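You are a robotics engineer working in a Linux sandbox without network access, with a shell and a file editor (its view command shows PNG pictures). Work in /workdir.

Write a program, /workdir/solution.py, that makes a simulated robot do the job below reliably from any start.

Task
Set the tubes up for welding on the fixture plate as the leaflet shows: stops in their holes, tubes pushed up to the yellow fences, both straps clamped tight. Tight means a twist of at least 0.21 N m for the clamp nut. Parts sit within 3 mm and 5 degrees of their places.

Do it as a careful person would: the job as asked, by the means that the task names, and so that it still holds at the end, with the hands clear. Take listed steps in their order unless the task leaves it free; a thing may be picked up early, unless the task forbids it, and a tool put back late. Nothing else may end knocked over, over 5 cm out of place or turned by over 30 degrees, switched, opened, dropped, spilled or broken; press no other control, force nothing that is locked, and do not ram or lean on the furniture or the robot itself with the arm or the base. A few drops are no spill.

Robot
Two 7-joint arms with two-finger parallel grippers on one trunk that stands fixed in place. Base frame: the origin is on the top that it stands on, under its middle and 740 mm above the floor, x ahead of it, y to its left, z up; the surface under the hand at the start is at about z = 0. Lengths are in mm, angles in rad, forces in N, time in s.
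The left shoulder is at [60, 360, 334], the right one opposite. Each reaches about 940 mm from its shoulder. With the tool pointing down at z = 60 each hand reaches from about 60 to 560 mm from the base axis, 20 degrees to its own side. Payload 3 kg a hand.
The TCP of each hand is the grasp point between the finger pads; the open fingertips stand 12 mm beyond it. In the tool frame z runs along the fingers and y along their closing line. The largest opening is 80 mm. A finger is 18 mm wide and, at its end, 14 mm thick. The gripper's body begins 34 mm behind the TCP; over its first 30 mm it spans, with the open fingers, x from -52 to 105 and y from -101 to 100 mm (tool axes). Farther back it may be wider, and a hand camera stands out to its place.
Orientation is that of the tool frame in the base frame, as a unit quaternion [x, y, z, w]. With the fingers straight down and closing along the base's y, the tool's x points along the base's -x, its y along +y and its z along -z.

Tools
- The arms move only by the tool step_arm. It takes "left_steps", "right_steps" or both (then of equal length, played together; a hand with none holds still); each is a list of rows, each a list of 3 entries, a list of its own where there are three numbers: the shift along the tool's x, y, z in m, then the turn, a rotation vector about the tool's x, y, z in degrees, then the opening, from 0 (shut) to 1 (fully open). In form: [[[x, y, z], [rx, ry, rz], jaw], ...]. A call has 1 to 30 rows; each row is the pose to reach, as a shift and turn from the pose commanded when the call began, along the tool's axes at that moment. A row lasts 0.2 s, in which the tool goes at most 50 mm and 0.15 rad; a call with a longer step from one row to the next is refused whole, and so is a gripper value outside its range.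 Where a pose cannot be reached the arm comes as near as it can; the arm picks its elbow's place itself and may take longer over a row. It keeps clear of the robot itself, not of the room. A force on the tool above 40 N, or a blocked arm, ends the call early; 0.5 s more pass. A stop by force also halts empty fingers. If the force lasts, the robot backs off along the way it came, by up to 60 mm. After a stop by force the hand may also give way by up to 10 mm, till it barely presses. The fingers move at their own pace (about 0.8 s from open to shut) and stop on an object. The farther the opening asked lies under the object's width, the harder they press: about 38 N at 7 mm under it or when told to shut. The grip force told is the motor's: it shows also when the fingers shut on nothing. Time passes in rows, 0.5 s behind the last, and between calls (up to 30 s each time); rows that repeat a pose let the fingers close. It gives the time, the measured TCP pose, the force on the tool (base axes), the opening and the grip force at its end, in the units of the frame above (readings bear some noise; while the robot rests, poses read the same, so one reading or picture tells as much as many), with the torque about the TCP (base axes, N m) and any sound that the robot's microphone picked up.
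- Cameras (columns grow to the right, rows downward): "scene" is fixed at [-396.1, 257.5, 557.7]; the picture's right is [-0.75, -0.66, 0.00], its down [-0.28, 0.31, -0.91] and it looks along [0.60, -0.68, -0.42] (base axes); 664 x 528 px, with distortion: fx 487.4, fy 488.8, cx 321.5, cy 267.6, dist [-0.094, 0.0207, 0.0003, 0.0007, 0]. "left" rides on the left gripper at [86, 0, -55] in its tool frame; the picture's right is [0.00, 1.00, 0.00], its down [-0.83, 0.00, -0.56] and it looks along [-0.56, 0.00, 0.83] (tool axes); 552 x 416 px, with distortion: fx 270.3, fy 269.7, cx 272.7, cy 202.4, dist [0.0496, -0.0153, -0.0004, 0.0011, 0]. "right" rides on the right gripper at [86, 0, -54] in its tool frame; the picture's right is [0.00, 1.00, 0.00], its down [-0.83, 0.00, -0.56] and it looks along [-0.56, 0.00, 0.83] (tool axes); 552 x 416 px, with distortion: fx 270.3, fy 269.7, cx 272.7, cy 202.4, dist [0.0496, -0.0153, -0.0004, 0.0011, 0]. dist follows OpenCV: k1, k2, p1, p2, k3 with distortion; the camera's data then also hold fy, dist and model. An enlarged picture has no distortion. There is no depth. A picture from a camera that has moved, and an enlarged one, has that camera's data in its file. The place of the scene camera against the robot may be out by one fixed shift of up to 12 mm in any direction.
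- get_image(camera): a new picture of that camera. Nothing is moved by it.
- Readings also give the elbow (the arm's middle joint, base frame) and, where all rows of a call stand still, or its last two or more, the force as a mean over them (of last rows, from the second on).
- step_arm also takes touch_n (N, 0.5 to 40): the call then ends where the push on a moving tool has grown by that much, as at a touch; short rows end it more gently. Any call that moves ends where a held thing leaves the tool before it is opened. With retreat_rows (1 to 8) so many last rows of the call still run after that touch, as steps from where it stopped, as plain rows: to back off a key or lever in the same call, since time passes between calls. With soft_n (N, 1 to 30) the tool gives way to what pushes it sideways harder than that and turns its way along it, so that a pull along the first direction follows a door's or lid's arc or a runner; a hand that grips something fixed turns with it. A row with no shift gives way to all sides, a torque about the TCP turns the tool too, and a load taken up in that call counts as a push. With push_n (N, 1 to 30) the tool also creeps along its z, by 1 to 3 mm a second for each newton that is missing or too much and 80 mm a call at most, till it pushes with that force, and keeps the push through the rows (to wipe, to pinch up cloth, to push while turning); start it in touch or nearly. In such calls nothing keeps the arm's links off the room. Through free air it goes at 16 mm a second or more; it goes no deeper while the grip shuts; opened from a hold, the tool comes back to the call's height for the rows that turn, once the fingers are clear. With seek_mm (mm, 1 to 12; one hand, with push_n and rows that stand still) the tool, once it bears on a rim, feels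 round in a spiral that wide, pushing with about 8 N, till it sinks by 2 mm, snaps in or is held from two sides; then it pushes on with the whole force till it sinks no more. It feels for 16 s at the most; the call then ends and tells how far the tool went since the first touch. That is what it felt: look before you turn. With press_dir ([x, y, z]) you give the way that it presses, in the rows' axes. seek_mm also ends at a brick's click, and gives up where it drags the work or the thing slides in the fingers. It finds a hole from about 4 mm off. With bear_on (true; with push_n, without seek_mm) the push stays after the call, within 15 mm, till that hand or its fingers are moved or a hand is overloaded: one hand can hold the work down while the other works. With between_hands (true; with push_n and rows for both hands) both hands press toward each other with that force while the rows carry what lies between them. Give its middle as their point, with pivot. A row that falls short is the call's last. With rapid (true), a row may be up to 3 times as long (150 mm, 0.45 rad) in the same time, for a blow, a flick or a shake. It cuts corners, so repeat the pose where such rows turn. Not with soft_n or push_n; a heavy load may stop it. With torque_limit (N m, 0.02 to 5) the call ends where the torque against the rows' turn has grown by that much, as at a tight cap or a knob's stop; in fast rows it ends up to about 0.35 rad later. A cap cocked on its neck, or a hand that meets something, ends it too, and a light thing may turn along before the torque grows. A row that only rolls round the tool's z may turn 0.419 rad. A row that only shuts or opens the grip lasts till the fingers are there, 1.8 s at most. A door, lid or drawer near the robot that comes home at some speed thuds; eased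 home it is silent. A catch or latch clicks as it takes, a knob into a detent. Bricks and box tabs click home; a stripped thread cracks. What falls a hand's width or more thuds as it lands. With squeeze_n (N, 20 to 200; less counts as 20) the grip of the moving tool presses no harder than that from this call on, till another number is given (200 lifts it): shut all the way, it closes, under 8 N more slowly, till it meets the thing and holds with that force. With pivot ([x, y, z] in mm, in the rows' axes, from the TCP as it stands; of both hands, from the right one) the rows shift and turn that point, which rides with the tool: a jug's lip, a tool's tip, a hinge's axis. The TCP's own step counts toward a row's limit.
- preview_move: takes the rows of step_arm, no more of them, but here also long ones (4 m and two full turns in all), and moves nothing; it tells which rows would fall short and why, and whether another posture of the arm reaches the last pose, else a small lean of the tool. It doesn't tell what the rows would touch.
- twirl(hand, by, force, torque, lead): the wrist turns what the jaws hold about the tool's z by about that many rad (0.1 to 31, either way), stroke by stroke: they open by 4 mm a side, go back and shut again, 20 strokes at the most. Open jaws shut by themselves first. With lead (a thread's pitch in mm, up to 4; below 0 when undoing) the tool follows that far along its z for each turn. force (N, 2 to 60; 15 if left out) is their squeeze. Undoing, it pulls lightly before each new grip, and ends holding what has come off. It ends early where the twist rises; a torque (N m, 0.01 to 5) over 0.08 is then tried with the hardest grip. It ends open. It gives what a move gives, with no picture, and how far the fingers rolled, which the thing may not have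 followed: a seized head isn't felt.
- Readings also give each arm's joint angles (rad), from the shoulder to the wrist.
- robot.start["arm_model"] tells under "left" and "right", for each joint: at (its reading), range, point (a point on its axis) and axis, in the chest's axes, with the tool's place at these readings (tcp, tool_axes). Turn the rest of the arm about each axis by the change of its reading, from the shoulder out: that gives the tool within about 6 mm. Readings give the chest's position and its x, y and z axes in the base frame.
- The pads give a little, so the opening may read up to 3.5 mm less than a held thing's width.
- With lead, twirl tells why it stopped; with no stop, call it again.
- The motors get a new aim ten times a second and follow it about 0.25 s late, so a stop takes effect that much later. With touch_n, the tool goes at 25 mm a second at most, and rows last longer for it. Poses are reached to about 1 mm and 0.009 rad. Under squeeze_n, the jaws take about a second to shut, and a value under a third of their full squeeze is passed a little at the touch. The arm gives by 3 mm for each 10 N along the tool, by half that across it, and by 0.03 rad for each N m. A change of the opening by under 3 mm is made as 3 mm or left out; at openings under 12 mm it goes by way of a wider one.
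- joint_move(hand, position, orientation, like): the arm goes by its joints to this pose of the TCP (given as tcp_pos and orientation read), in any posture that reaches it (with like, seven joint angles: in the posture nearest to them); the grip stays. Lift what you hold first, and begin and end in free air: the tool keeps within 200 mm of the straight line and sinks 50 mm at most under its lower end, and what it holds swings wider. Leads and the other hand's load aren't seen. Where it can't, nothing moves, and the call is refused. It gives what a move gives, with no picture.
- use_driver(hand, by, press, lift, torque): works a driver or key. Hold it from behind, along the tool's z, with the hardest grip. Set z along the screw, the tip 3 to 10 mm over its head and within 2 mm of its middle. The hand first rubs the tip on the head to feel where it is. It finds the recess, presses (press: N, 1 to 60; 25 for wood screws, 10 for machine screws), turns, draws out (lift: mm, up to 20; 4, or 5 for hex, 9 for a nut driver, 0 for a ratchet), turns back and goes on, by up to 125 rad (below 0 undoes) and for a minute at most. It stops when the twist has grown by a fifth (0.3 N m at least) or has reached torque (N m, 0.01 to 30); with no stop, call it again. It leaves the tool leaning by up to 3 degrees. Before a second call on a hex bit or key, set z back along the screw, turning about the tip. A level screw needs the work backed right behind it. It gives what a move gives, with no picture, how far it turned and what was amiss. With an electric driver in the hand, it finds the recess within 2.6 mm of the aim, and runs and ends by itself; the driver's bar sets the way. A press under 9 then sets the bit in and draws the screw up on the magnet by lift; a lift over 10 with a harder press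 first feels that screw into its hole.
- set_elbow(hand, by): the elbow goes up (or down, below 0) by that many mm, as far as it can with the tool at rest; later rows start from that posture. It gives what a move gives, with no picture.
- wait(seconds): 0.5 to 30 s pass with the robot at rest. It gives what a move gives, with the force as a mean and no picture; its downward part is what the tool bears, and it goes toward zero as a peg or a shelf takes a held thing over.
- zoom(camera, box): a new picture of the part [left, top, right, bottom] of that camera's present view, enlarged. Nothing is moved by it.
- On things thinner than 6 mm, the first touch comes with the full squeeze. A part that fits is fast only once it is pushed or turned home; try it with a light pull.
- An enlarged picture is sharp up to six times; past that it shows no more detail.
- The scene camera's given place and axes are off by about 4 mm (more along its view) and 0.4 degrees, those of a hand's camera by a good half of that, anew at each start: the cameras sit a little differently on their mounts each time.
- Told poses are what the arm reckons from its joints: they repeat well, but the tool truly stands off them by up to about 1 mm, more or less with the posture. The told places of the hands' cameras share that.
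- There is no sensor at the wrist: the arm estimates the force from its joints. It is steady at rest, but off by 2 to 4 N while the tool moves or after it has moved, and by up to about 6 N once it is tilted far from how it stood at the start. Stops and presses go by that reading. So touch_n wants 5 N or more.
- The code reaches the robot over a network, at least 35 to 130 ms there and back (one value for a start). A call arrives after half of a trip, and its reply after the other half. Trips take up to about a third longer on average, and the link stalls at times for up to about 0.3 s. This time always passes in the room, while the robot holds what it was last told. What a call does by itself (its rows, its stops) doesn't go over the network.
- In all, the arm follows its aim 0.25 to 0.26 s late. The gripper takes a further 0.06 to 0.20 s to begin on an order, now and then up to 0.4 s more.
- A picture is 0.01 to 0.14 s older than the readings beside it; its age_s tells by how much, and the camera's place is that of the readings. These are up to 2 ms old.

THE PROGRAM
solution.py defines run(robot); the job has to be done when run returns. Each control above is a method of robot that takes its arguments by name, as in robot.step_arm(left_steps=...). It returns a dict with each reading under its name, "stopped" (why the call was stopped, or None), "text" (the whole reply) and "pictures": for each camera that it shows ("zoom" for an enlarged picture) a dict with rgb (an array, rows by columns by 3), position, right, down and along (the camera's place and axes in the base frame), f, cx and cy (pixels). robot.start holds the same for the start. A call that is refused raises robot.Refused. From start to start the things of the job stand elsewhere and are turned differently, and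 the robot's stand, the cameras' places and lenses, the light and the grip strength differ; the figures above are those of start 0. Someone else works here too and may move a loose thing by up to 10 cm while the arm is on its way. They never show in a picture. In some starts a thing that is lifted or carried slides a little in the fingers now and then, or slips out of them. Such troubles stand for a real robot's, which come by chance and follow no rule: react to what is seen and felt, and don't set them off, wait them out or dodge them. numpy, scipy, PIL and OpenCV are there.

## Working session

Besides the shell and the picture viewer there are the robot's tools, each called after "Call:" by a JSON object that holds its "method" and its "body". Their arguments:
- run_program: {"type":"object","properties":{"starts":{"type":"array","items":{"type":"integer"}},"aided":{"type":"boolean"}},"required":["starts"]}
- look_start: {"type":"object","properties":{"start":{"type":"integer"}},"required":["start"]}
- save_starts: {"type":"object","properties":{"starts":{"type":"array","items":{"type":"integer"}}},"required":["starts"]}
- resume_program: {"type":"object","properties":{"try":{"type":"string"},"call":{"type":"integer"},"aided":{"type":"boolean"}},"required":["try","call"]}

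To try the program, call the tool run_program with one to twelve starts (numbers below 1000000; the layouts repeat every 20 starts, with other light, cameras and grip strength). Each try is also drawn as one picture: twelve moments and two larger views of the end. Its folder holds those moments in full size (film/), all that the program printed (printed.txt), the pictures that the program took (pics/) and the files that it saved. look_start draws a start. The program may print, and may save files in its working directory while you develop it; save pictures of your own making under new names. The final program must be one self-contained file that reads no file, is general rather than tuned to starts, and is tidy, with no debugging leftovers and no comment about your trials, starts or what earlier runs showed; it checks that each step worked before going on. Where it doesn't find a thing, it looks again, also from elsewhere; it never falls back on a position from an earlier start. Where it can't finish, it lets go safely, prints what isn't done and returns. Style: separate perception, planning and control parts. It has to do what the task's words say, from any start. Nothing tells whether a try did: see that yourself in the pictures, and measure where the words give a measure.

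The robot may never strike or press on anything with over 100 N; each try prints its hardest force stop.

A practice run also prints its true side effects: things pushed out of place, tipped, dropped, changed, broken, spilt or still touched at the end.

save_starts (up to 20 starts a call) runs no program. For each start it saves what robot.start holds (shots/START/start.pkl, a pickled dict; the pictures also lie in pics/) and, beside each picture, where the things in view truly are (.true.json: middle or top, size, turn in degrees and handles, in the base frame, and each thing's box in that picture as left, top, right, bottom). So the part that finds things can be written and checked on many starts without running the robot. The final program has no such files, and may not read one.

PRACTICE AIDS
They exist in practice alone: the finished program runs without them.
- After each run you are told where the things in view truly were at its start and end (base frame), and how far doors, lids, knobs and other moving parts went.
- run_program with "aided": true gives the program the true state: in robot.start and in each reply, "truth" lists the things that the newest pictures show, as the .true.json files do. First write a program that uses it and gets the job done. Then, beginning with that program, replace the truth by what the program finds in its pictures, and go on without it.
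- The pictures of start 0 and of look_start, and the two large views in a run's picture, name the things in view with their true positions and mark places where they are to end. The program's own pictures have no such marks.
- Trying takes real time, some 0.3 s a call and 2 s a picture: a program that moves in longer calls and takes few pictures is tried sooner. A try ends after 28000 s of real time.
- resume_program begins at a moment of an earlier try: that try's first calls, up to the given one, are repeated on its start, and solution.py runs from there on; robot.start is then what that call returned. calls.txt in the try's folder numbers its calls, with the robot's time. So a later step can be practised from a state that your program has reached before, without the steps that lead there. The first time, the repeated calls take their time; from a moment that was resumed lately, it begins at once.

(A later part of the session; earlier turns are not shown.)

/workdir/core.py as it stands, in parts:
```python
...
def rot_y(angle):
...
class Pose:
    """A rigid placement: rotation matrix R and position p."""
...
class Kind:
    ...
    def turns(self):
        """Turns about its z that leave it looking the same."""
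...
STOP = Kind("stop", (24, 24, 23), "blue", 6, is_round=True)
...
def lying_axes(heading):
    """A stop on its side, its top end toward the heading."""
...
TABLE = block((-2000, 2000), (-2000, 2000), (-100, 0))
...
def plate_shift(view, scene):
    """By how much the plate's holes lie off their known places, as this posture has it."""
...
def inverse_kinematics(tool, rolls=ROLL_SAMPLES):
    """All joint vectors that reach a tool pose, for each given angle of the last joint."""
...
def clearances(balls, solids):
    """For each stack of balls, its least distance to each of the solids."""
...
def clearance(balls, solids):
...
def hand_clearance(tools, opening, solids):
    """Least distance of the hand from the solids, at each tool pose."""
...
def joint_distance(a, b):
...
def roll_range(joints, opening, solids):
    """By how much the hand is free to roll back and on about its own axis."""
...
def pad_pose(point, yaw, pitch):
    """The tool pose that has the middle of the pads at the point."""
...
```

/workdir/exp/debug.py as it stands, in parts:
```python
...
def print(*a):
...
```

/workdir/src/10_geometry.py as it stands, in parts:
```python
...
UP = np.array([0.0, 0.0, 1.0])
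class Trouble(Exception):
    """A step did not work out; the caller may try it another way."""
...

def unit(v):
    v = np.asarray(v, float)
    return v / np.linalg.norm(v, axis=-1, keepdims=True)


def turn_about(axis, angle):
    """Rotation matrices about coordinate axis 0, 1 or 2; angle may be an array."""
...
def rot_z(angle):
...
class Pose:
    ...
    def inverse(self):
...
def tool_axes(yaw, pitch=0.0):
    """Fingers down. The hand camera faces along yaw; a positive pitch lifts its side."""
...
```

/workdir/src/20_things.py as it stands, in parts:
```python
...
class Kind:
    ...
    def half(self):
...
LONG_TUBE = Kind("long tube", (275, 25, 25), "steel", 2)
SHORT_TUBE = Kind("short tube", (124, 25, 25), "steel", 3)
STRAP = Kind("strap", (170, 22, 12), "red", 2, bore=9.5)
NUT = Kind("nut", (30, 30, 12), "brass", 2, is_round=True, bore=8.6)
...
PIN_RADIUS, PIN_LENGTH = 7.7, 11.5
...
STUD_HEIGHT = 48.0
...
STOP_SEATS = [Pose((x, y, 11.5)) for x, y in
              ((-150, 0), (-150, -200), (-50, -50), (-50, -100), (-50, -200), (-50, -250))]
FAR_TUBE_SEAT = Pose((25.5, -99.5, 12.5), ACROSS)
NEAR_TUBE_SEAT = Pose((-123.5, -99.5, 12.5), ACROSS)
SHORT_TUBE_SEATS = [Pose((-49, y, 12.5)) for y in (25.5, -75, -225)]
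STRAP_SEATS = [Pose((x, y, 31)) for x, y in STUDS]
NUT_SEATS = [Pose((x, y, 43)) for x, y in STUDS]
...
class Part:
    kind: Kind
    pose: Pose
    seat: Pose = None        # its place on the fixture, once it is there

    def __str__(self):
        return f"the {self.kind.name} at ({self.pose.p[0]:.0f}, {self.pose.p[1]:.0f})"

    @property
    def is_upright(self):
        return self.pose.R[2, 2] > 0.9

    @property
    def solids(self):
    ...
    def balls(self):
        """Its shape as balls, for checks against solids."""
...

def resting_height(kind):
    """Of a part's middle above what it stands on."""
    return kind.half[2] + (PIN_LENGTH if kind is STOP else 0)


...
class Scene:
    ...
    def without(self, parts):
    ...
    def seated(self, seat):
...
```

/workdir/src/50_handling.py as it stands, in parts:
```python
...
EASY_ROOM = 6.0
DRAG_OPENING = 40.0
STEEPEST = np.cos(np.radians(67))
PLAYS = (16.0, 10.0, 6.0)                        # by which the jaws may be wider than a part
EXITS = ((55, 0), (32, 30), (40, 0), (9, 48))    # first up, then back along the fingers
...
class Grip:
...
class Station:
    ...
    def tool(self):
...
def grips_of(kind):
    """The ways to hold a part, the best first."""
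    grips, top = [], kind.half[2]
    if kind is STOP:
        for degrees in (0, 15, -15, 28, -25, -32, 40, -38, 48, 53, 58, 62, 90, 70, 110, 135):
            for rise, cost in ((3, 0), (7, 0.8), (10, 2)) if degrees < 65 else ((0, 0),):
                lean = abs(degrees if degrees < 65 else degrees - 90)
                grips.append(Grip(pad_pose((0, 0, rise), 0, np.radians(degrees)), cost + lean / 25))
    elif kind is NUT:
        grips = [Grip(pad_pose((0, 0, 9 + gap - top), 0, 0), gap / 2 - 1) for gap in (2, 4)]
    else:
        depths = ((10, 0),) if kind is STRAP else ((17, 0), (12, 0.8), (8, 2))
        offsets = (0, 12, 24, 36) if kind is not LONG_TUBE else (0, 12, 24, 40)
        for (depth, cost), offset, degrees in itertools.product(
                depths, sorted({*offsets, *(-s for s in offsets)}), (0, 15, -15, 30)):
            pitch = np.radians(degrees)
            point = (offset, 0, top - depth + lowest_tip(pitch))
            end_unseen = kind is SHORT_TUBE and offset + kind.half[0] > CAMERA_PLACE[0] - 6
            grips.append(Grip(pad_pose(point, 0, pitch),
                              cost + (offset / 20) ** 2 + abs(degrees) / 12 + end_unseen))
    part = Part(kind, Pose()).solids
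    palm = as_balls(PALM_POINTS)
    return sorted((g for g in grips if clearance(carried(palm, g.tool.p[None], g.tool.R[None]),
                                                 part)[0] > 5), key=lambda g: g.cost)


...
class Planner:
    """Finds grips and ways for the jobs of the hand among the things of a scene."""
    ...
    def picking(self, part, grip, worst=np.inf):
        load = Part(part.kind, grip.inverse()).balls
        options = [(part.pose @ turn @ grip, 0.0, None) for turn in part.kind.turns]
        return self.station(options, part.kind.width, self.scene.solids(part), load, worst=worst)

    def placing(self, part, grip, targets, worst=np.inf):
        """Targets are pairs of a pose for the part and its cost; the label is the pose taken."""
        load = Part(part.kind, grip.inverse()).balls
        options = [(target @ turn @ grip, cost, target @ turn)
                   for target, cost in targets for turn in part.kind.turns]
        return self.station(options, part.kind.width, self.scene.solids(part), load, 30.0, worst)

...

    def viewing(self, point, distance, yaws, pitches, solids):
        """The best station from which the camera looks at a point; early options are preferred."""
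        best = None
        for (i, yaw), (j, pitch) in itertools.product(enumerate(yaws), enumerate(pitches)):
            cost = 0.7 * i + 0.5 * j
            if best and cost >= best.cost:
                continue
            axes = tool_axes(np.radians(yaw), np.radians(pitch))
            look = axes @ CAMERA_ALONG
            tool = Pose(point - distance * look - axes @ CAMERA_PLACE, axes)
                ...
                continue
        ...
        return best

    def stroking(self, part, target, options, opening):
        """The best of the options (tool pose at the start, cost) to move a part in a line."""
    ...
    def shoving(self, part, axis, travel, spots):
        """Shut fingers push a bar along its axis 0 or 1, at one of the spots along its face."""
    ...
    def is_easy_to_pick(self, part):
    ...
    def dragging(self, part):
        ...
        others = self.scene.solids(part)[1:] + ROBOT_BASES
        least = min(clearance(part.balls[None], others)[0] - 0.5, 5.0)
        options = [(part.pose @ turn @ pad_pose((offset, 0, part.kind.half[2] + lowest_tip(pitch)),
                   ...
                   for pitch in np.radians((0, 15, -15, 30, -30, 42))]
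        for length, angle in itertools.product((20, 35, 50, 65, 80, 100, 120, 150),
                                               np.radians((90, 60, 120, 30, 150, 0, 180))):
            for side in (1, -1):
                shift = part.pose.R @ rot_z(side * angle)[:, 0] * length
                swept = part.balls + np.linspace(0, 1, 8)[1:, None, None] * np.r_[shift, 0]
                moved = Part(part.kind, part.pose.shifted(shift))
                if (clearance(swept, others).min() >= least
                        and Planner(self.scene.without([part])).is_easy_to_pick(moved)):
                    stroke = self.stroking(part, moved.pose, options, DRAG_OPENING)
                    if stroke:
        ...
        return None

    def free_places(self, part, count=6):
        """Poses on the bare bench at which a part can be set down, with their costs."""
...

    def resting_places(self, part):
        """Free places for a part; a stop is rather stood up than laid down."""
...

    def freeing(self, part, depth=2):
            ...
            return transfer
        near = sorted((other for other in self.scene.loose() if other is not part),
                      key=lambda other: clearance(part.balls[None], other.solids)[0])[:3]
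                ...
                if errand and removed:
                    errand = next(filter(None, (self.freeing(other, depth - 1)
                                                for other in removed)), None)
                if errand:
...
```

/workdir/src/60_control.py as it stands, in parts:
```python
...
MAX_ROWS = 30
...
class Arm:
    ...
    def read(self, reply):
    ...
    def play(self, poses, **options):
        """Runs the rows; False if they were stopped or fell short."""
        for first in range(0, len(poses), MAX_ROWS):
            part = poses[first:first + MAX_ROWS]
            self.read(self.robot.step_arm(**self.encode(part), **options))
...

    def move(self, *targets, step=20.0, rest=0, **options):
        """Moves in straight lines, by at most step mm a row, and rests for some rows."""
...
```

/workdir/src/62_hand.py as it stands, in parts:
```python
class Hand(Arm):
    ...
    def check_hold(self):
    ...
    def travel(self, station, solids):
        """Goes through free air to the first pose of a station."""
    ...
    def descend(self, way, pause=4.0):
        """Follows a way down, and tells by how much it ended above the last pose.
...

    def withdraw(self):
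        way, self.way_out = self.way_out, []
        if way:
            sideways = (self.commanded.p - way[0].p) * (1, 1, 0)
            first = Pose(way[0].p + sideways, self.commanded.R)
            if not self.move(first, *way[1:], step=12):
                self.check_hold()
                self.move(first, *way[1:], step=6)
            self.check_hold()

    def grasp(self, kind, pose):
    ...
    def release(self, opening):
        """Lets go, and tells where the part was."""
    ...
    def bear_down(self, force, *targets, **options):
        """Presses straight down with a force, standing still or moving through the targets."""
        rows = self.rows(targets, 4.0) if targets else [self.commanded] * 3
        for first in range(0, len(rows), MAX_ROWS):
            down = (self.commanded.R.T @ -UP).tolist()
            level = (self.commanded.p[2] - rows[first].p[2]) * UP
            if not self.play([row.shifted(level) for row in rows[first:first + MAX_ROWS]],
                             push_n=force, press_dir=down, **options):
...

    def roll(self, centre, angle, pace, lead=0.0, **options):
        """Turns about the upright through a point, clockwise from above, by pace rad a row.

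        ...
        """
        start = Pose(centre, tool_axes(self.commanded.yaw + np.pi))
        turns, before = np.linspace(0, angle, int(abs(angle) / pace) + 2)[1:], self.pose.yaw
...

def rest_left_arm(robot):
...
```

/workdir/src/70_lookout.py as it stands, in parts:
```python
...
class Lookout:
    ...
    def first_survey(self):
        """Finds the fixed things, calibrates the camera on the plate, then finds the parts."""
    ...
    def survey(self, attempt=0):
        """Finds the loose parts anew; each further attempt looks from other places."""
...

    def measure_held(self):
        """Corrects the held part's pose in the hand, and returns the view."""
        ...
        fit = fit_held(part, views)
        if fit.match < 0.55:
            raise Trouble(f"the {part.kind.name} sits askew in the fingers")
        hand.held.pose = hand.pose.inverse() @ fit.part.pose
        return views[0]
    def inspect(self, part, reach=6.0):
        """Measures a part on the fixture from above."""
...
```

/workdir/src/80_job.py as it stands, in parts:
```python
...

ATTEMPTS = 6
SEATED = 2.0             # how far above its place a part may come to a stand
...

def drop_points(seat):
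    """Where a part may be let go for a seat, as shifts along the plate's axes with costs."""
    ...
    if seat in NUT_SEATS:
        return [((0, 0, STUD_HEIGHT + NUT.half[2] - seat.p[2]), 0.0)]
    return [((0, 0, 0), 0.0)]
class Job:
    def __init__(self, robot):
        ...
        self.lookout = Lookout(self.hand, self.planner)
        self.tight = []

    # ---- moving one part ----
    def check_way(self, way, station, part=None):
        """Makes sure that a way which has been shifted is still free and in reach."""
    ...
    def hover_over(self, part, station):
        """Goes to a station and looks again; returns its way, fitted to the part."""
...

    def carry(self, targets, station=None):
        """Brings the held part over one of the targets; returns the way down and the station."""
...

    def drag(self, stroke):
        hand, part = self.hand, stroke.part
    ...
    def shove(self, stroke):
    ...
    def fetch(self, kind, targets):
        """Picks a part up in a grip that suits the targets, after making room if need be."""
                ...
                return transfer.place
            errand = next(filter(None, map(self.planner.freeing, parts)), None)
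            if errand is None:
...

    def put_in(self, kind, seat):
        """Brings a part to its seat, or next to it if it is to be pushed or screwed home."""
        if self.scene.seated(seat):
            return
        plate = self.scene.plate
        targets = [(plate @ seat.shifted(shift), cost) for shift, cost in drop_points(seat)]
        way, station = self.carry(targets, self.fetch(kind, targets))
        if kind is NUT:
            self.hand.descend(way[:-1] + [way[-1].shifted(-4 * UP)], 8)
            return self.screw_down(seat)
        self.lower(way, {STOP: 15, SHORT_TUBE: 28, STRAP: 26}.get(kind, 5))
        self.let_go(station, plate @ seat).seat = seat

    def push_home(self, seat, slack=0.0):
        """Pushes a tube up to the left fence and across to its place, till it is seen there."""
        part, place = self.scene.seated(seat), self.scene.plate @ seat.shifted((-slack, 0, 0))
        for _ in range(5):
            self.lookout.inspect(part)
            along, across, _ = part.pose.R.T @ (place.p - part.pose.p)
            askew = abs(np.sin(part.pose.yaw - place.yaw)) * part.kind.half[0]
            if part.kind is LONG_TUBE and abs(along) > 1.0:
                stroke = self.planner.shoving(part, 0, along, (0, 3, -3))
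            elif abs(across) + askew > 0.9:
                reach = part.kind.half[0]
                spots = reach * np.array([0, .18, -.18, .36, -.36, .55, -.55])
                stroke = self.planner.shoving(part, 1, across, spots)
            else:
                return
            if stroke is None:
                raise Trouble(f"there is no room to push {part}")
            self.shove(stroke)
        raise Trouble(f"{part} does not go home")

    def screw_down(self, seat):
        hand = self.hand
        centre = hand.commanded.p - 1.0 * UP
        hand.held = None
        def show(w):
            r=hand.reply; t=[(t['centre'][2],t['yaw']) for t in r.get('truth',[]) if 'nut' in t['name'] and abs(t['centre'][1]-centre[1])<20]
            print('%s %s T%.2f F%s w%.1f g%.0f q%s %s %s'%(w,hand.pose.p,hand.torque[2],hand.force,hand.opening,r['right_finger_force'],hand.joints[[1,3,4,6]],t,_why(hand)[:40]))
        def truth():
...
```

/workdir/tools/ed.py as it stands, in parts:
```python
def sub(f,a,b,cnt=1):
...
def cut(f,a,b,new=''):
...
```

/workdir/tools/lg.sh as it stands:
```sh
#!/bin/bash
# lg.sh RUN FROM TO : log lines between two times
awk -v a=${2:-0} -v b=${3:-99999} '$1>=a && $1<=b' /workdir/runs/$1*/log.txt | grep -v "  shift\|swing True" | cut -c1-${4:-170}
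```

```bash
cd /workdir && tools/lg.sh 027_start7 0 9999 200 | grep "PRINT" | sed 's/PRINT //'
```

```text
1102 on [ 314.2 -514.7   79.5] T-0.11 F[-0.2  1.9  1.7] w29.1 g32 q[-0.51  2.91  1.28 -0.88] [(71.0, -59.0)] in row 6 : changed by as much as was ask
1106 turn 2.00 tot 2.00 [ 314.9 -514.5   79.2] T-0.03 F[-0.9  2.7  4.8] w29.1 g33 q[-0.73  2.89  1.42  1.06] [(70.0, -173.0)] 
1108 open [ 315.  -514.5   79.2] T-0.04 F[-2.33  1.48  1.21] w40.0 g0 q[-0.73  2.89  1.41  1.06] [(70.0, -173.0)] 
1108 truth [(70.0, -173.0)]
1118 turn 3.30 tot 5.30 [ 314.7 -514.9   77.4] T-0.04 F[-2.6  2.3  1.9] w28.8 g33 q[-0.73  2.89  1.42  1.06] [(70.0, -2.0)] 
1120 open [ 314.7 -514.9   77.4] T-0.05 F[-2.23  2.49  1.7 ] w39.8 g0 q[-0.73  2.89  1.42  1.06] [(70.0, -2.0)] 
1120 truth [(70.0, -2.0)]
1130 turn 3.30 tot 8.60 [ 314.8 -514.8   76.7] T-0.26 F[-0.5  0.4  0.3] w28.6 g33 q[-0.73  2.89  1.43  1.05] [(69.0, 169.0)] 
1142 turn 3.30 tot 11.90 [ 314.6 -514.9   76.6] T-0.22 F[-0.8  0.7  2. ] w29.1 g33 q[-0.73  2.89  1.44  1.05] [(69.0, -20.0)] 
1154 turn 3.30 tot 15.20 [ 315.1 -514.6   75.9] T-0.21 F[1.4 1.  0.5] w29.1 g33 q[-0.74  2.89  1.44  1.05] [(68.0, 150.0)] 
1165 turn 3.30 tot 18.51 [ 314.7 -514.8   75.2] T-0.21 F[-0.5  2.2  6.6] w28.6 g33 q[-0.75  2.89  1.44  1.05] [(67.0, -39.0)] 
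1177 turn 3.30 tot 21.81 [ 314.9 -514.6   74.5] T-0.18 F[ 2.8  2.3 -1.3] w29.1 g33 q[-0.75  2.89  1.45  1.04] [(67.0, 132.0)] 
1189 turn 3.30 tot 25.11 [ 315.1 -514.4   73.8] T-0.07 F[1.8 2.5 1.9] w29.1 g34 q[-0.75  2.89  1.45  1.05] [(66.0, -58.0)] 
1202 turn 3.30 tot 28.41 [ 314.9 -515.    73.2] T-0.17 F[-0.8  1.5  0.9] w28.6 g33 q[-0.74  2.88  1.45  1.04] [(65.0, 112.0)] 
1214 turn 3.31 tot 31.72 [ 314.5 -514.9   72.3] T-0.15 F[-1.9  2.1  5.7] w28.8 g33 q[-0.75  2.88  1.45  1.04] [(65.0, -77.0)] 
1219 grip [ 314.5 -514.9   72.1] T-0.21 F[0.27 0.96 0.47] w29.1 g33 q[-0.43  2.91  1.24 -2.16] [(65.0, -77.0)] 
1221 turn 0.41 tot 32.13 [ 314.5 -514.9   72.1] T-0.10 F[-2.8  2.5  1.7] w29.1 g33 q[-0.49  2.9   1.29 -1.78] [(64.0, -100.0)] 
1224 turn 0.41 tot 32.54 [ 314.5 -514.9   72. ] T-0.04 F[-1.1  2.   0.5] w29.1 g33 q[-0.55  2.89  1.33 -1.39] [(64.0, -124.0)] 
1226 turn 0.42 tot 32.96 [ 314.5 -514.9   71.9] T-0.11 F[-1.4  2.3  0. ] w29.1 g33 q[-0.59  2.89  1.36 -0.99] [(64.0, -148.0)] 
1228 turn 0.41 tot 33.37 [ 314.5 -514.8   71.8] T-0.08 F[-0.9  1.5  2.2] w29.1 g34 q[-0.64  2.89  1.4  -0.59] [(64.0, -172.0)] 
1230 turn 0.41 tot 33.78 [ 314.6 -515.1   71.9] T-0.10 F[-2.   3.7  0.9] w29.1 g33 q[-0.66  2.89  1.42 -0.19] [(64.0, 165.0)] 
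1232 turn 0.41 tot 34.19 [ 314.7 -515.1   71.9] T-0.10 F[-0.8  1.9 -0.7] w29.1 g33 q[-0.7   2.89  1.44  0.22] [(64.0, 141.0)] 
1234 turn 0.41 tot 34.61 [ 314.7 -515.1   71.8] T-0.17 F[-0.8  1.7  0.9] w29.1 g33 q[-0.72  2.88  1.45  0.63] [(64.0, 117.0)] 
1236 turn 0.41 tot 35.02 [ 314.7 -515.1   71.7] T-0.14 F[-1.5  3.5  4.3] w29.1 g33 q[-0.75  2.88  1.47  1.03] [(64.0, 94.0)] 
1238 open [ 314.5 -514.5   70.8] T-0.10 F[-1.41  2.41  2.65] w40.3 g0 q[-0.75  2.88  1.47  1.03] [(64.0, 94.0)] 
1238 truth [(64.0, 94.0)]
1242 grip [ 314.3 -515.    71.2] T-0.25 F[0.12 1.6  0.41] w28.6 g34 q[-0.45  2.9   1.27 -2.19] [(64.0, 93.0)] 
1244 turn 0.42 tot 35.44 [ 314.2 -514.9   71.1] T-0.19 F[-0.4  1.7  2.2] w28.6 g33 q[-0.5   2.9   1.32 -1.79] [(64.0, 69.0)] 
1247 turn 0.41 tot 35.85 [ 314.2 -514.8   71. ] T-0.15 F[0.2 2.2 0.3] w28.6 g33 q[-0.56  2.89  1.36 -1.41] [(64.0, 46.0)] 
1249 turn 0.41 tot 36.26 [ 314.2 -514.6   70.9] T-0.14 F[-2.7 -0.9  0. ] w28.6 g33 q[-0.59  2.89  1.38 -1.  ] [(64.0, 22.0)] 
1251 turn 0.41 tot 36.67 [ 314.3 -514.5   70.9] T-0.13 F[-0.9  2.   0. ] w28.6 g33 q[-0.64  2.89  1.41 -0.6 ] [(64.0, -1.0)] 
1253 turn 0.41 tot 37.08 [ 314.4 -514.4   70.8] T-0.09 F[-1.7  2.3  0.5] w28.6 g33 q[-0.67  2.89  1.43 -0.2 ] [(64.0, -25.0)] 
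1255 turn 0.42 tot 37.50 [ 314.6 -514.4   70.7] T-0.08 F[-0.2  1.9  2.3] w28.6 g33 q[-0.7   2.88  1.45  0.21] [(63.0, -49.0)] 
1258 turn 0.40 tot 37.90 [ 314.7 -514.5   70.6] T0.03 F[-1.6  2.2  1.2] w28.6 g33 q[-0.73  2.88  1.46  0.61] [(63.0, -72.0)] 
1260 turn 0.22 tot 38.12 [ 314.7 -514.6   70.6] T-0.15 F[-1.2  3.   0.5] w28.6 g33 q[-0.74  2.88  1.46  0.83] [(63.0, -85.0)] in row 5 : the torque grew by the amount
1261 open [ 314.7 -514.6   70.6] T-0.12 F[-1.38  3.    0.26] w39.5 g0 q[-0.74  2.88  1.46  0.83] [(63.0, -85.0)] 
1261 truth [(63.0, -85.0)]
1264 hard [ 314.6 -515.    71.7] T-0.11 F[-0.74  2.86  1.64] w28.6 g33 q[-0.71  2.88  1.44  0.33] [(63.0, -85.0)] 
1265 step 0.023 [ 314.7 -515.    71.7] T0.28 F[-1.3  2.5  1.9] w28.6 g33 q[-0.71  2.88  1.44  0.36] [(63.0, -86.0)] 
1266 step 0.027 [ 314.7 -514.9   71.7] T0.13 F[-1.5  3.6  1.8] w28.6 g33 q[-0.72  2.88  1.44  0.39] [(63.0, -86.0)] 
1267 step 0.033 [ 314.7 -514.7   71.7] T0.20 F[0.1 2.6 1.9] w28.8 g33 q[-0.72  2.88  1.44  0.42] [(63.0, -87.0)] 
1268 step 0.029 [ 314.8 -514.7   71.7] T0.12 F[-0.7  2.9  3. ] w29.1 g32 q[-0.72  2.88  1.44  0.45] [(63.0, -87.0)] 
1269 step 0.032 [ 314.8 -514.6   71.7] T0.05 F[-1.8  2.8  3.1] w29.1 g33 q[-0.72  2.88  1.44  0.48] [(63.0, -87.0)] 
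1270 step 0.032 [ 314.7 -514.5   71.7] T0.12 F[-0.3  2.1  2.6] w29.1 g33 q[-0.72  2.88  1.45  0.51] [(63.0, -87.0)] 
1271 open [ 314.7 -514.6   71.7] T-0.13 F[-0.59  2.13  2.68] w40.0 g0 q[-0.72  2.88  1.45  0.52] [(63.0, -87.0)] 
1271 truth [(63.0, -87.0)]
1274 hard [ 314.6 -515.    71.7] T-0.30 F[-0.8   1.97  0.69] w29.1 g33 q[-0.69  2.89  1.43  0.02] [(63.0, -87.0)] 
1274 step 0.023 [ 314.6 -514.8   71.7] T0.05 F[-2.1  2.3  0.5] w29.1 g33 q[-0.69  2.89  1.43  0.04] [(63.0, -87.0)] 
1276 step 0.031 [ 314.6 -514.7   71.7] T-0.01 F[-0.4  2.8  0.6] w29.1 g33 q[-0.69  2.89  1.43  0.08] [(63.0, -87.0)] 
1276 step 0.030 [ 314.6 -514.6   71.7] T0.09 F[-1.2  2.4  1.1] w29.1 g33 q[-0.69  2.89  1.43  0.11] [(63.0, -87.0)] 
1277 step 0.033 [ 314.6 -514.5   71.7] T-0.19 F[-1.5  2.5  1.6] w29.1 g33 q[-0.69  2.89  1.43  0.14] [(63.0, -87.0)] 
1278 step 0.035 [ 314.6 -514.4   71.7] T-0.01 F[-1.1  1.   1.5] w28.8 g33 q[-0.7   2.89  1.43  0.17] [(63.0, -87.0)] 
1279 step 0.024 [ 314.6 -514.4   71.7] T-0.24 F[-1.5  1.3  1.6] w28.8 g32 q[-0.7   2.89  1.44  0.2 ] [(63.0, -87.0)] 
1280 open [ 314.6 -514.4   71.7] T-0.19 F[-2.5   1.26  1.61] w39.8 g0 q[-0.7   2.89  1.43  0.2 ] [(63.0, -87.0)] 
1280 truth [(63.0, -87.0)]
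```

```bash
cd /workdir && export OMP_NUM_THREADS=1 OPENBLAS_NUM_THREADS=1
grep -A22 "^1150 clock" runs/026_start7/log.txt | grep -v "^left\|^right\|^chest" | head -5 | cut -c1-200
cat > /tmp/ly.py <<'E'
import sys; sys.path.insert(0,'/workdir')
from core import *
T=[TABLE]
print('g dx rise | lying pick room | upright on bench (lean 0, 6, 10) | seated on plate')
for g in (-25,-28,-32,-36,-40,-44,-48,48,52,56,60,64):
  out=[]
  for dx in (0,4,7):
    for rise in (4,8):
        s=1 if g<0 else -1
        best=None
        for sx in (1,-1):
            grip=pad_pose((sx*dx,0,rise),0,np.radians(g))
            ly=[Pose((0,0,12),lying_axes(0))@t@grip for t in STOP.turns[::12]]
            ly=max(ly,key=lambda t:-t.R[2,2])
            r=hand_clearance([ly],34.,T)[0]
            if best is None or r>best[0]: best=(r,grip,sx)
        r,grip,sx=best
        up=[Pose((0,0,23+abs(l)*0.12),rot_y(np.radians(l)))@grip for l in (0,)]
        lean=lambda L:max(hand_clearance([Pose((0,0,23+L*0.12),rot_y(np.radians(q*L)))@grip],34.,T)[0] for q in (1,-1))
        out.append('dx%d r%d: %4.1f|%4.1f %4.1f|%4.1f'%(sx*dx,rise,r,lean(0),lean(8),hand_clearance([Pose((0,0,11.5))@grip],34.,T)[0]))
  print(g,'  '.join(out))
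E
python3 /tmp/ly.py
```

```text
1150 clock: 1150.5
stops so far: 1, the hardest at 45 N
g dx rise | lying pick room | upright on bench (lean 0, 6, 10) | seated on plate
-25 dx0 r4: -13.6|15.0 16.7| 3.5  dx0 r8: -13.6|19.0 20.6| 7.5  dx-4 r4: -9.6|15.0 17.2| 3.5  dx-4 r8: -9.6|19.0 21.2| 7.5  dx-7 r4: -6.6|15.0 17.7| 3.5  dx-7 r8: -6.6|19.0 21.6| 7.5
-28 dx0 r4: -10.0|14.8 16.4| 3.3  dx0 r8: -10.0|18.8 20.3| 7.3  dx-4 r4: -6.0|14.8 16.9| 3.3  dx-4 r8: -6.0|18.8 20.9| 7.3  dx-7 r4: -3.0|14.8 17.4| 3.3  dx-7 r8: -3.0|18.8 21.3| 7.3
-32 dx0 r4: -5.1|14.6 16.0| 3.1  dx0 r8: -5.1|18.6 20.0| 7.1  dx-4 r4: -1.1|14.6 16.6| 3.1  dx-4 r8: -1.1|18.6 20.6| 7.1  dx-7 r4:  1.9|14.6 17.0| 3.1  dx-7 r8:  1.9|18.6 21.0| 7.1
-36 dx0 r4: -0.6|11.7 15.7| 0.2  dx0 r8: -0.6|15.7 19.7| 4.2  dx-4 r4:  3.4|11.7 16.3| 0.2  dx-4 r8:  3.4|15.7 20.3| 4.2  dx-7 r4:  6.4|11.7 16.7| 0.2  dx-7 r8:  6.4|15.7 20.7| 4.2
-40 dx0 r4: -0.7| 4.3 15.5|-7.2  dx0 r8: -0.7| 8.3 19.5|-3.2  dx-4 r4:  3.3| 4.3 16.1|-7.2  dx-4 r8:  3.3| 8.3 20.0|-3.2  dx-7 r4:  6.3| 4.3 16.5|-7.2  dx-7 r8:  6.3| 8.3 20.5|-3.2
-44 dx0 r4: -0.7|-2.9 12.7|-14.4  dx0 r8: -0.7| 1.1 16.6|-10.4  dx-4 r4:  3.3|-2.9 13.2|-14.4  dx-4 r8:  3.3| 1.1 17.2|-10.4  dx-7 r4:  6.3|-2.9 13.6|-14.4  dx-7 r8:  6.3| 1.1 17.6|-10.4
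-48 dx0 r4: -0.7|-10.1  5.3|-21.6  dx0 r8: -0.7|-6.1  9.2|-17.6  dx-4 r4:  3.3|-10.1  5.8|-21.6  dx-4 r8:  3.3|-6.1  9.8|-17.6  dx-7 r4:  6.3|-10.1  6.2|-21.6  dx-7 r8:  6.3|-6.1 10.2|-17.6
48 dx0 r4: -14.3|14.3 15.2| 2.8  dx0 r8: -14.3|18.3 19.2| 6.8  dx4 r4: -10.3|14.3 15.8| 2.8  dx4 r8: -10.3|18.3 19.8| 6.8  dx7 r4: -7.3|14.3 16.2| 2.8  dx7 r8: -7.3|18.3 20.2| 6.8
52 dx0 r4: -7.0|14.4 15.2| 2.9  dx0 r8: -7.0|18.4 19.2| 6.9  dx4 r4: -3.0|14.4 15.8| 2.9  dx4 r8: -3.0|18.4 19.7| 6.9  dx7 r4:  0.0|14.4 16.2| 2.9  dx7 r8:  0.0|18.4 20.1| 6.9
56 dx0 r4: -0.5|12.4 15.2| 0.9  dx0 r8: -0.5|16.4 19.2| 4.9  dx4 r4:  3.5|12.4 15.8| 0.9  dx4 r8:  3.5|16.4 19.7| 4.9  dx7 r4:  6.5|12.4 16.2| 0.9  dx7 r8:  6.5|16.4 20.1| 4.9
60 dx0 r4: -0.3| 7.5 15.3|-4.0  dx0 r8: -0.3|11.5 19.2|-0.0  dx4 r4:  3.7| 7.5 15.8|-4.0  dx4 r8:  3.7|11.5 19.8|-0.0  dx7 r4:  6.7| 7.5 16.3|-4.0  dx7 r8:  6.7|11.5 20.2|-0.0
64 dx0 r4: -0.0| 2.6 13.3|-8.9  dx0 r8: -0.0| 6.6 17.3|-4.9  dx4 r4:  4.0| 2.6 13.9|-8.9  dx4 r8:  4.0| 6.6 17.8|-4.9  dx7 r4:  7.0| 2.6 14.3|-8.9  dx7 r8:  7.0| 6.6 18.3|-4.9
```

```bash
cd /workdir && export OMP_NUM_THREADS=1 OPENBLAS_NUM_THREADS=1; cat > /tmp/e.py <<'E'
exec(open('tools/ed.py').read())
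# ---- things
sub('20_things.py','''    seat: Pose = None        # its place on the fixture, once it is there
''','''    seat: Pose = None        # its place on the fixture, once it is there
    done: set = field(default_factory=set)       # the steps that it has been through there
''')
sub('20_things.py','''def resting_height(kind):''','''def span(kind, grip):
    """A part's size between the jaws; a stop may be held end on."""
    return kind.size[2] + PIN_LENGTH if abs(grip.R[2, 1]) > 0.7 else kind.width


def resting_height(kind):''')
# ---- grips
cut('50_handling.py','    if kind is STOP:\n        for degrees','    elif kind is NUT','''    if kind is STOP:
        for degrees, (rise, cost) in itertools.product((0, 15, -15, 28, -25, -32, 40, 48),
                                                       ((3, 0), (7, 0.8), (10, 2))):
            grips.append(Grip(pad_pose((0, 0, rise), 0, np.radians(degrees)), cost + abs(degrees) / 25))
        for (degrees, aside), rise in itertools.product(RIGHTING, (7, 10)):
            grips.append(Grip(pad_pose((aside, 0, rise), 0, np.radians(degrees)), rise / 3))
        for degrees in (90, 70, 110, -70, 135):
            grips.append(Grip(pad_pose((np.sign(degrees) * 3, 0, 0), 0, np.radians(degrees)),
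                              2 + abs(abs(degrees) - 90) / 25))
        end_on = Pose((0, 0, -PIN_LENGTH / 2), turn_about(0, np.pi / 2))
        grips += [Grip(end_on @ pad_pose((0, 0, 3), yaw, 0), 4.0) for yaw in (0, np.pi)]
''')
sub('50_handling.py','''PLAYS =''','''RIGHTING = ((-36, -5), (-33, -7), (-40, -5), (56, 5), (53, 7), (61, 5))    # slant, offset of the pads
PLAYS =''')
sub('50_handling.py','''        return self.station(options, part.kind.width, self.scene.solids(part), load, worst=worst)''','''        return self.station(options, span(part.kind, grip), self.scene.solids(part), load, 0.0, worst)''')
sub('50_handling.py','''        return self.station(options, part.kind.width, self.scene.solids(part), load, 30.0, worst)''','''        return self.station(options, span(part.kind, grip), self.scene.solids(part), load, 30.0, worst)''')
cut('50_handling.py','    def resting_places(','        near = sorted(','''    def lying_places(self, part):
        """Free places for a stop on its side, turned so that it can be stood up from there."""
        planner = Planner(self.scene.without([part]))
        lowered = (STOP.half[0] - resting_height(STOP)) * UP
        grips = [pad_pose((aside, 0, 7), 0, np.radians(degrees)) for degrees, aside in RIGHTING[::3]]
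        places = [(Pose(pose.p + lowered, lying_axes(heading)), cost)
                  for pose, cost in self.free_places(part, 4) for heading in np.arange(8) * np.pi / 4]
        return [(pose, cost) for pose, cost in places
                if any(planner.picking(Part(STOP, pose), grip, 5.0) for grip in grips)]

    def resting_places(self, part):
        """Lists of free places for a part; a stop is rather stood up than laid down."""
        yield self.free_places(part)
        if part.kind is STOP:
            yield self.lying_places(part)

    def freeing(self, part, depth=2):
        """The next thing to do for a part to get out into the open: a transfer or a stroke."""
        transfer = first(self.transfer([part], places) for places in self.resting_places(part))
        if transfer or not depth:
            return transfer
''')
sub('50_handling.py','''                    errand = next(filter(None, (self.freeing(other, depth - 1)
                                                for other in removed)), None)''','''                    errand = first(self.freeing(other, depth - 1) for other in removed)''')
sub('10_geometry.py','''def unit(v):''','''def first(results):
    """The first result that is something, or None."""
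    return next(filter(None, results), None)


def unit(v):''')
sub('60_control.py','''        for first in range(0, len(poses), MAX_ROWS):
            part = poses[first:first + MAX_ROWS]''','''        for begin in range(0, len(poses), MAX_ROWS):
            part = poses[begin:begin + MAX_ROWS]''')
sub('62_hand.py','''        for first in range(0, len(rows), MAX_ROWS):''','''        for begin in range(0, len(rows), MAX_ROWS):''')
sub('62_hand.py','rows[first].p','rows[begin].p'); sub('62_hand.py','rows[first:first + MAX_ROWS]','rows[begin:begin + MAX_ROWS]')
sub('62_hand.py','''            first = Pose(way[0].p + sideways, self.commanded.R)
            if not self.move(first, *way[1:], step=12):
                self.check_hold()
                self.move(first, *way[1:], step=6)''','''            above = Pose(way[0].p + sideways, self.commanded.R)
            if not self.move(above, *way[1:], step=12):
                self.check_hold()
                self.move(above, *way[1:], step=6)''')
# drag with a reserve
sub('50_handling.py','''        least = min(clearance(part.balls[None], others)[0] - 0.5, 5.0)''','''        least = np.minimum(clearances(part.balls[None], others)[0] - 0.5, 8.0)''')
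sub('50_handling.py','''                shift = part.pose.R @ rot_z(side * angle)[:, 0] * length
                swept = part.balls + np.linspace(0, 1, 8)[1:, None, None] * np.r_[shift, 0]
                moved = Part(part.kind, part.pose.shifted(shift))
                if (clearance(swept, others).min() >= least
                        and Planner(self.scene.without([part])).is_easy_to_pick(moved)):
                    stroke = self.stroking(part, moved.pose, options, DRAG_OPENING)''','''                way = part.pose.R @ rot_z(side * angle)[:, 0]
                swept = part.balls + np.linspace(0, length, 8)[1:, None, None] * np.r_[way, 0]
                short, moved = (Part(part.kind, part.pose.shifted(way * far))
                                for far in (length - DRAG_LAG, length))
                if ((clearances(swept, others) >= least).all()
                        and all(map(Planner(self.scene.without([part])).is_easy_to_pick, (short, moved)))):
                    stroke = self.stroking(part, moved.pose, options, DRAG_OPENING)''')
sub('50_handling.py','DRAG_OPENING = 40.0\n','DRAG_OPENING = 40.0\nDRAG_LAG = 5.0           # by which a dragged part may stay behind\n')
sub('50_handling.py','(20, 35, 50, 65, 80, 100, 120, 150)','(15, 25, 37, 50, 65, 80, 100, 120, 150)')

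# ---- the job
cut('80_job.py','ATTEMPTS = 6','def drop_points','''ATTEMPTS = 7             # at one step
SETBACKS = 40            # in all
SEATED = 2.0             # how far above its place a part may come to a stand
THREAD_LEAD = 1.25
THREAD_RUN = 7.7         # that a nut goes down from where it meets the thread
NUT_OPENING = 40.0
CLAMP_TWISTS = (0.42, 0.32)      # N m, to be met at the end of the run and once more after it

STEPS = ([("put_in", STOP, seat) for seat in STOP_SEATS]
         + [("put_in", LONG_TUBE, FAR_TUBE_SEAT), ("push_home", LONG_TUBE, FAR_TUBE_SEAT),
            ("put_in", LONG_TUBE, NEAR_TUBE_SEAT), ("push_back", LONG_TUBE, NEAR_TUBE_SEAT)]
         + [("put_in", SHORT_TUBE, seat) for seat in SHORT_TUBE_SEATS]
         + [("push_home", SHORT_TUBE, SHORT_TUBE_SEATS[0]), ("push_home", LONG_TUBE, NEAR_TUBE_SEAT),
            ("check", LONG_TUBE, NEAR_TUBE_SEAT)]
         + [("put_in", STRAP, seat) for seat in STRAP_SEATS]
         + [(action, NUT, seat) for seat in NUT_SEATS for action in ("put_in", "tighten")]
         + [("check", NUT, NUT_SEATS[-1])])


''')
sub('80_job.py','''        return [((0, 0, STUD_HEIGHT + NUT.half[2] - seat.p[2]), 0.0)]''','''        return [((0, 0, THREAD_RUN), 0.0)]''')
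sub('80_job.py','''        self.tight = []
''','')
cut('80_job.py','    def carry(','    def drag(','''    def carry(self, targets, station=None, exactly=True):
        """Brings the held part over one of the targets; returns the way down and the station."""
        hand, scene = self.hand, self.scene
        for _ in range(3):
            station = station or self.planner.placing(hand.held, hand.held.pose.inverse(), targets)
            if station is None:
                break
            try:
                hand.travel(station, scene.solids())
                shift = plate_shift(self.lookout.measure_held(exactly), scene)
                way = station.moved(station.label.shifted(shift)
                                    @ hand.held.pose.inverse() @ station.tool.inverse())
                self.check_way(way, station)
                return way, station
            except Misfit:
                station = None
        return None

    def lower(self, way):
        """Sets the held part down; where it meets a rim, it feels for its place."""
        hand, kind = self.hand, self.hand.held.kind
        gap = hand.descend(way, {STOP: 15, SHORT_TUBE: 28, STRAP: 26, NUT: 7}.get(kind, 5))
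        if kind is SHORT_TUBE:
            for shift in ((-1.5, 0, 0), (1.5, 0, 0), (0, 1.2, 0), (0, -1.2, 0)):
                if gap > kind.size[2] - 9:
                    shifted = [pose.shifted(self.scene.plate.R @ shift) for pose in way[-2:]]
                    hand.withdraw(1)
                    gap = hand.descend(shifted, 28)
            hand.way_out = way[-2::-1]
            gap -= kind.size[2] - 9 - SEATED
        elif gap > SEATED and kind is not LONG_TUBE:
            hand.bear_down(12, seek_mm=4)
            hand.check_hold()
            gap = hand.pose.p[2] - way[-1].p[2]
        if gap > SEATED:
            raise Trouble(f"the {kind.name} does not go down into its place")

    def let_go(self, station, rest):
        """Opens the fingers; the part drops to the level of the given pose."""
        kind, pose = self.hand.held.kind, self.hand.release(station.opening)
        level = Rotation.align_vectors([rest.R[:, 2]], [pose.R[:, 2]])[0].as_matrix()
        self.scene.parts.append(Part(kind, Pose((*pose.p[:2], rest.p[2]), level @ pose.R)))
        return self.scene.parts[-1]

    def set_aside(self, station=None):
        """Lays the held part on the bare bench."""
        carried = station and self.carry([], station, exactly=False)
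        carried = carried or first(self.carry(places, exactly=False)
                                   for places in self.planner.resting_places(self.hand.held))
        if not carried:
            raise Trouble(f"the {self.hand.held.kind.name} cannot be set down in this grip")
        way, station = carried
        self.hand.descend(way)
        self.let_go(station, station.label)
        self.hand.withdraw()

''')
sub('80_job.py','''            errand = next(filter(None, map(self.planner.freeing, parts)), None)''','''            errand = first(map(self.planner.freeing, parts))''')
cut('80_job.py','    def put_in(',None,'''    def put_in(self, kind, seat):
        """Brings a part to its seat, or next to it if it is to be pushed or screwed home."""
        plate = self.scene.plate
        targets = [(plate @ seat.shifted(shift), cost) for shift, cost in drop_points(seat)]
        carried = self.carry(targets, self.fetch(kind, targets))
        if not carried:
            raise Trouble(f"the {kind.name} cannot be put in with this grip")
        way, station = carried
        self.lower(way)
        rest = plate @ seat
        if kind is NUT:
            rest = rest.shifted((THREAD_RUN - self.start_thread()) * UP)
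        self.let_go(station, rest).seat = seat

    def push_home(self, kind, seat, slack=0.0):
        """Pushes a tube up to the left fence and across to its place, till it is seen there."""
        part, place = self.scene.seated(seat), self.scene.plate @ seat.shifted((-slack, 0, 0))
        for tolerance in (1.0, 1.2, 1.7, 2.0, 2.3, 2.3):
            self.lookout.inspect(part)
            along, across, _ = part.pose.R.T @ (place.p - part.pose.p)
            askew = abs(np.sin(part.pose.yaw - place.yaw)) * kind.half[0]
            if kind is LONG_TUBE and abs(along) > tolerance + 0.3:
                stroke = self.planner.shoving(part, 0, along, (0, 3, -3))
            elif abs(across) + askew / 2 > tolerance:
                spots = kind.half[0] * np.array([0, .18, -.18, .36, -.36, .55, -.55])
                stroke = self.planner.shoving(part, 1, across, spots)
            else:
                return
            if stroke is None:
                raise Trouble(f"there is no room to push {part}")
            self.shove(stroke)
        raise Trouble(f"{part} does not go home")

    def push_back(self, kind, seat):
        """Brings the near tube close to its stops, so that the short ones fit in."""
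        if not all(map(self.scene.seated, SHORT_TUBE_SEATS)):
            self.push_home(kind, seat, slack=1.8)

    def start_thread(self):
        """Turns the held nut back on the stud's tip, then on; tells how far it has gone down."""
        hand = self.hand
        centre = hand.commanded.p - UP
        back, on = roll_range(hand.joints, NUT_OPENING + 8, self.scene.furniture)
        back = hand.roll(centre, np.clip(on - 3.0, back, 0), 0.15)
        turned = hand.roll(centre, min(on - back, 3.0), 0.12, THREAD_LEAD, torque_limit=CLAMP_TWISTS[0])
        hand.check_hold()
        return turned * THREAD_LEAD / (2 * np.pi)

    def tighten(self, kind, seat):
        """Runs a nut down stroke by stroke, till it has twice withstood the twist on the strap."""
        hand, nut, home = self.hand, self.scene.seated(seat), self.scene.plate @ seat
        station = self.planner.turning(nut)
        if station is None:
            raise Trouble(f"there is no room to turn {nut}")
        way = self.hover_over(nut, station)
        if hand.descend(way) > SEATED:
            raise Trouble(f"the fingers met something beside {nut}")
        centre, twists, idle = hand.commanded.p.copy(), list(CLAMP_TWISTS), 0
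        left = nut.pose.p[2] - home.p[2]
        while twists:
            back, on = roll_range(hand.joints, station.opening, self.scene.furniture)
            back = hand.roll(centre, np.clip(on - 3.3, back, 0), 0.35)
            hand.grasp(NUT, hand.pose.inverse() @ nut.pose)
            turned = hand.roll(centre, min(on - back, 3.3), 0.12, THREAD_LEAD, torque_limit=twists[0])
            has_stalled = "torque" in (hand.reply["stopped"] or "")
            hand.release(NUT_OPENING)
            left -= turned * THREAD_LEAD / (2 * np.pi)
            sunk = (nut.pose.p[2] - home.p[2] - max(left, 0)) * UP
            centre, nut.pose = centre - sunk, nut.pose.shifted(-sunk)
            if has_stalled and left < 1.5 and (turned < 0.6 or len(twists) > 1):
                twists.pop(0)
            elif left < -0.6:
                twists = twists[-1:]
            idle = idle + 1 if turned < 0.3 else 0
            if left < -3 or idle > 4:
                raise Trouble(f"{nut} does not get tight on its strap")

    def check(self, *_):
        if self.lookout.check_fixture():
            raise Trouble("a part has left its place")

    def open_steps(self):
        return [(action, kind, seat) for action, kind, seat in STEPS
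                if not self.scene.seated(seat)
                or action not in {"put_in", *self.scene.seated(seat).done}]

    def free_hand(self):
        self.hand.withdraw()
        if self.hand.held:
            self.set_aside()

    def recover(self, attempt):
        """After trouble: empties the hand and looks round."""
        for _ in range(3):
            try:
                self.free_hand()
                return self.lookout.survey(attempt)
            except Trouble as trouble:
                print(f"Once more: {trouble}.")
        raise Trouble("the hand cannot get free")

    def work(self):
        """Takes the first open step, till none is left."""
        rest_left_arm(self.robot)
        self.lookout.first_survey()
        setbacks = []
        while self.open_steps():
            action, kind, seat = step = self.open_steps()[0]
            if setbacks.count(step) >= ATTEMPTS or len(setbacks) >= SETBACKS:
                raise Trouble(f"the attempts with the {kind.name} have run out")
            try:
                getattr(self, action)(kind, seat)
                self.hand.withdraw()
                self.scene.seated(seat).done.add(action)
            except Misfit as misfit:
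                print(f"Planning anew: {misfit}.")
                setbacks.append(step)
                if self.hand.held:
                    self.recover(len(setbacks))
            except Trouble as trouble:
                print(f"Looking again: {trouble}.")
                setbacks.append(step)
                self.recover(len(setbacks))

    def run(self):
        try:
            self.work()
            print("The tubes are set up and both straps are clamped.")
        except Trouble as trouble:
            print(f"The job is not finished: {trouble}.")
            print("Not done: " + ", ".join(f"{action.replace('_', ' ')} ({kind.name})"
                                           for action, kind, _ in self.open_steps()) + ".")
            try:
                self.free_hand()
            except Trouble as further:
                print(f"The hand stays as it is: {further}.")


def run(robot):
    Job(robot).run()
''')
sub('62_hand.py','''    def withdraw(self):
        way, self.way_out = self.way_out, []''','''    def withdraw(self, legs=None):
        """Goes back into free air the way it came, or the first legs of it."""
        way, self.way_out = self.way_out[:legs], []''')
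sub('62_hand.py','''        start = Pose(centre, tool_axes(self.commanded.yaw + np.pi))''','''        if abs(angle) < 0.05:
            return 0.0
        start = Pose(centre, tool_axes(self.commanded.yaw + np.pi))''')
sub('70_lookout.py','''    def measure_held(self):''','''    def measure_held(self, exactly):''')
sub('70_lookout.py','''        if fit.match < 0.55:
            raise Trouble(f"the {part.kind.name} sits askew in the fingers")
        hand.held.pose = hand.pose.inverse() @ fit.part.pose''','''        if fit.match > 0.5:
            hand.held.pose = hand.pose.inverse() @ fit.part.pose
        elif exactly:
            raise Trouble(f"the {part.kind.name} sits askew in the fingers")''')
sub('50_handling.py','''    def viewing(self''','''    def turning(self, nut):
        """The station at a nut from which the hand can roll the farthest."""
        solids, best = self.scene.solids(nut), None
        for turn in NUT.turns[::2]:
            station = self.station([(nut.pose @ turn @ grips_of(NUT)[0].tool, 0.0, None)], NUT.width, solids)
            if station:
                joints = inverse_kinematics(station.tool)
                joints = joints[joint_distance(joints, station.postures[station.costs.argmin()]).argmin()]
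                back, on = roll_range(joints, station.opening, self.scene.furniture)
                station.costs = station.costs + 6 / np.clip(on - back, 0.1, 3.3)
                best = station if best is None or station.cost < best.cost else best
        return best

    def viewing(self''')
E
python3 /tmp/e.py; ./build.sh
```

```text
(no output)
```

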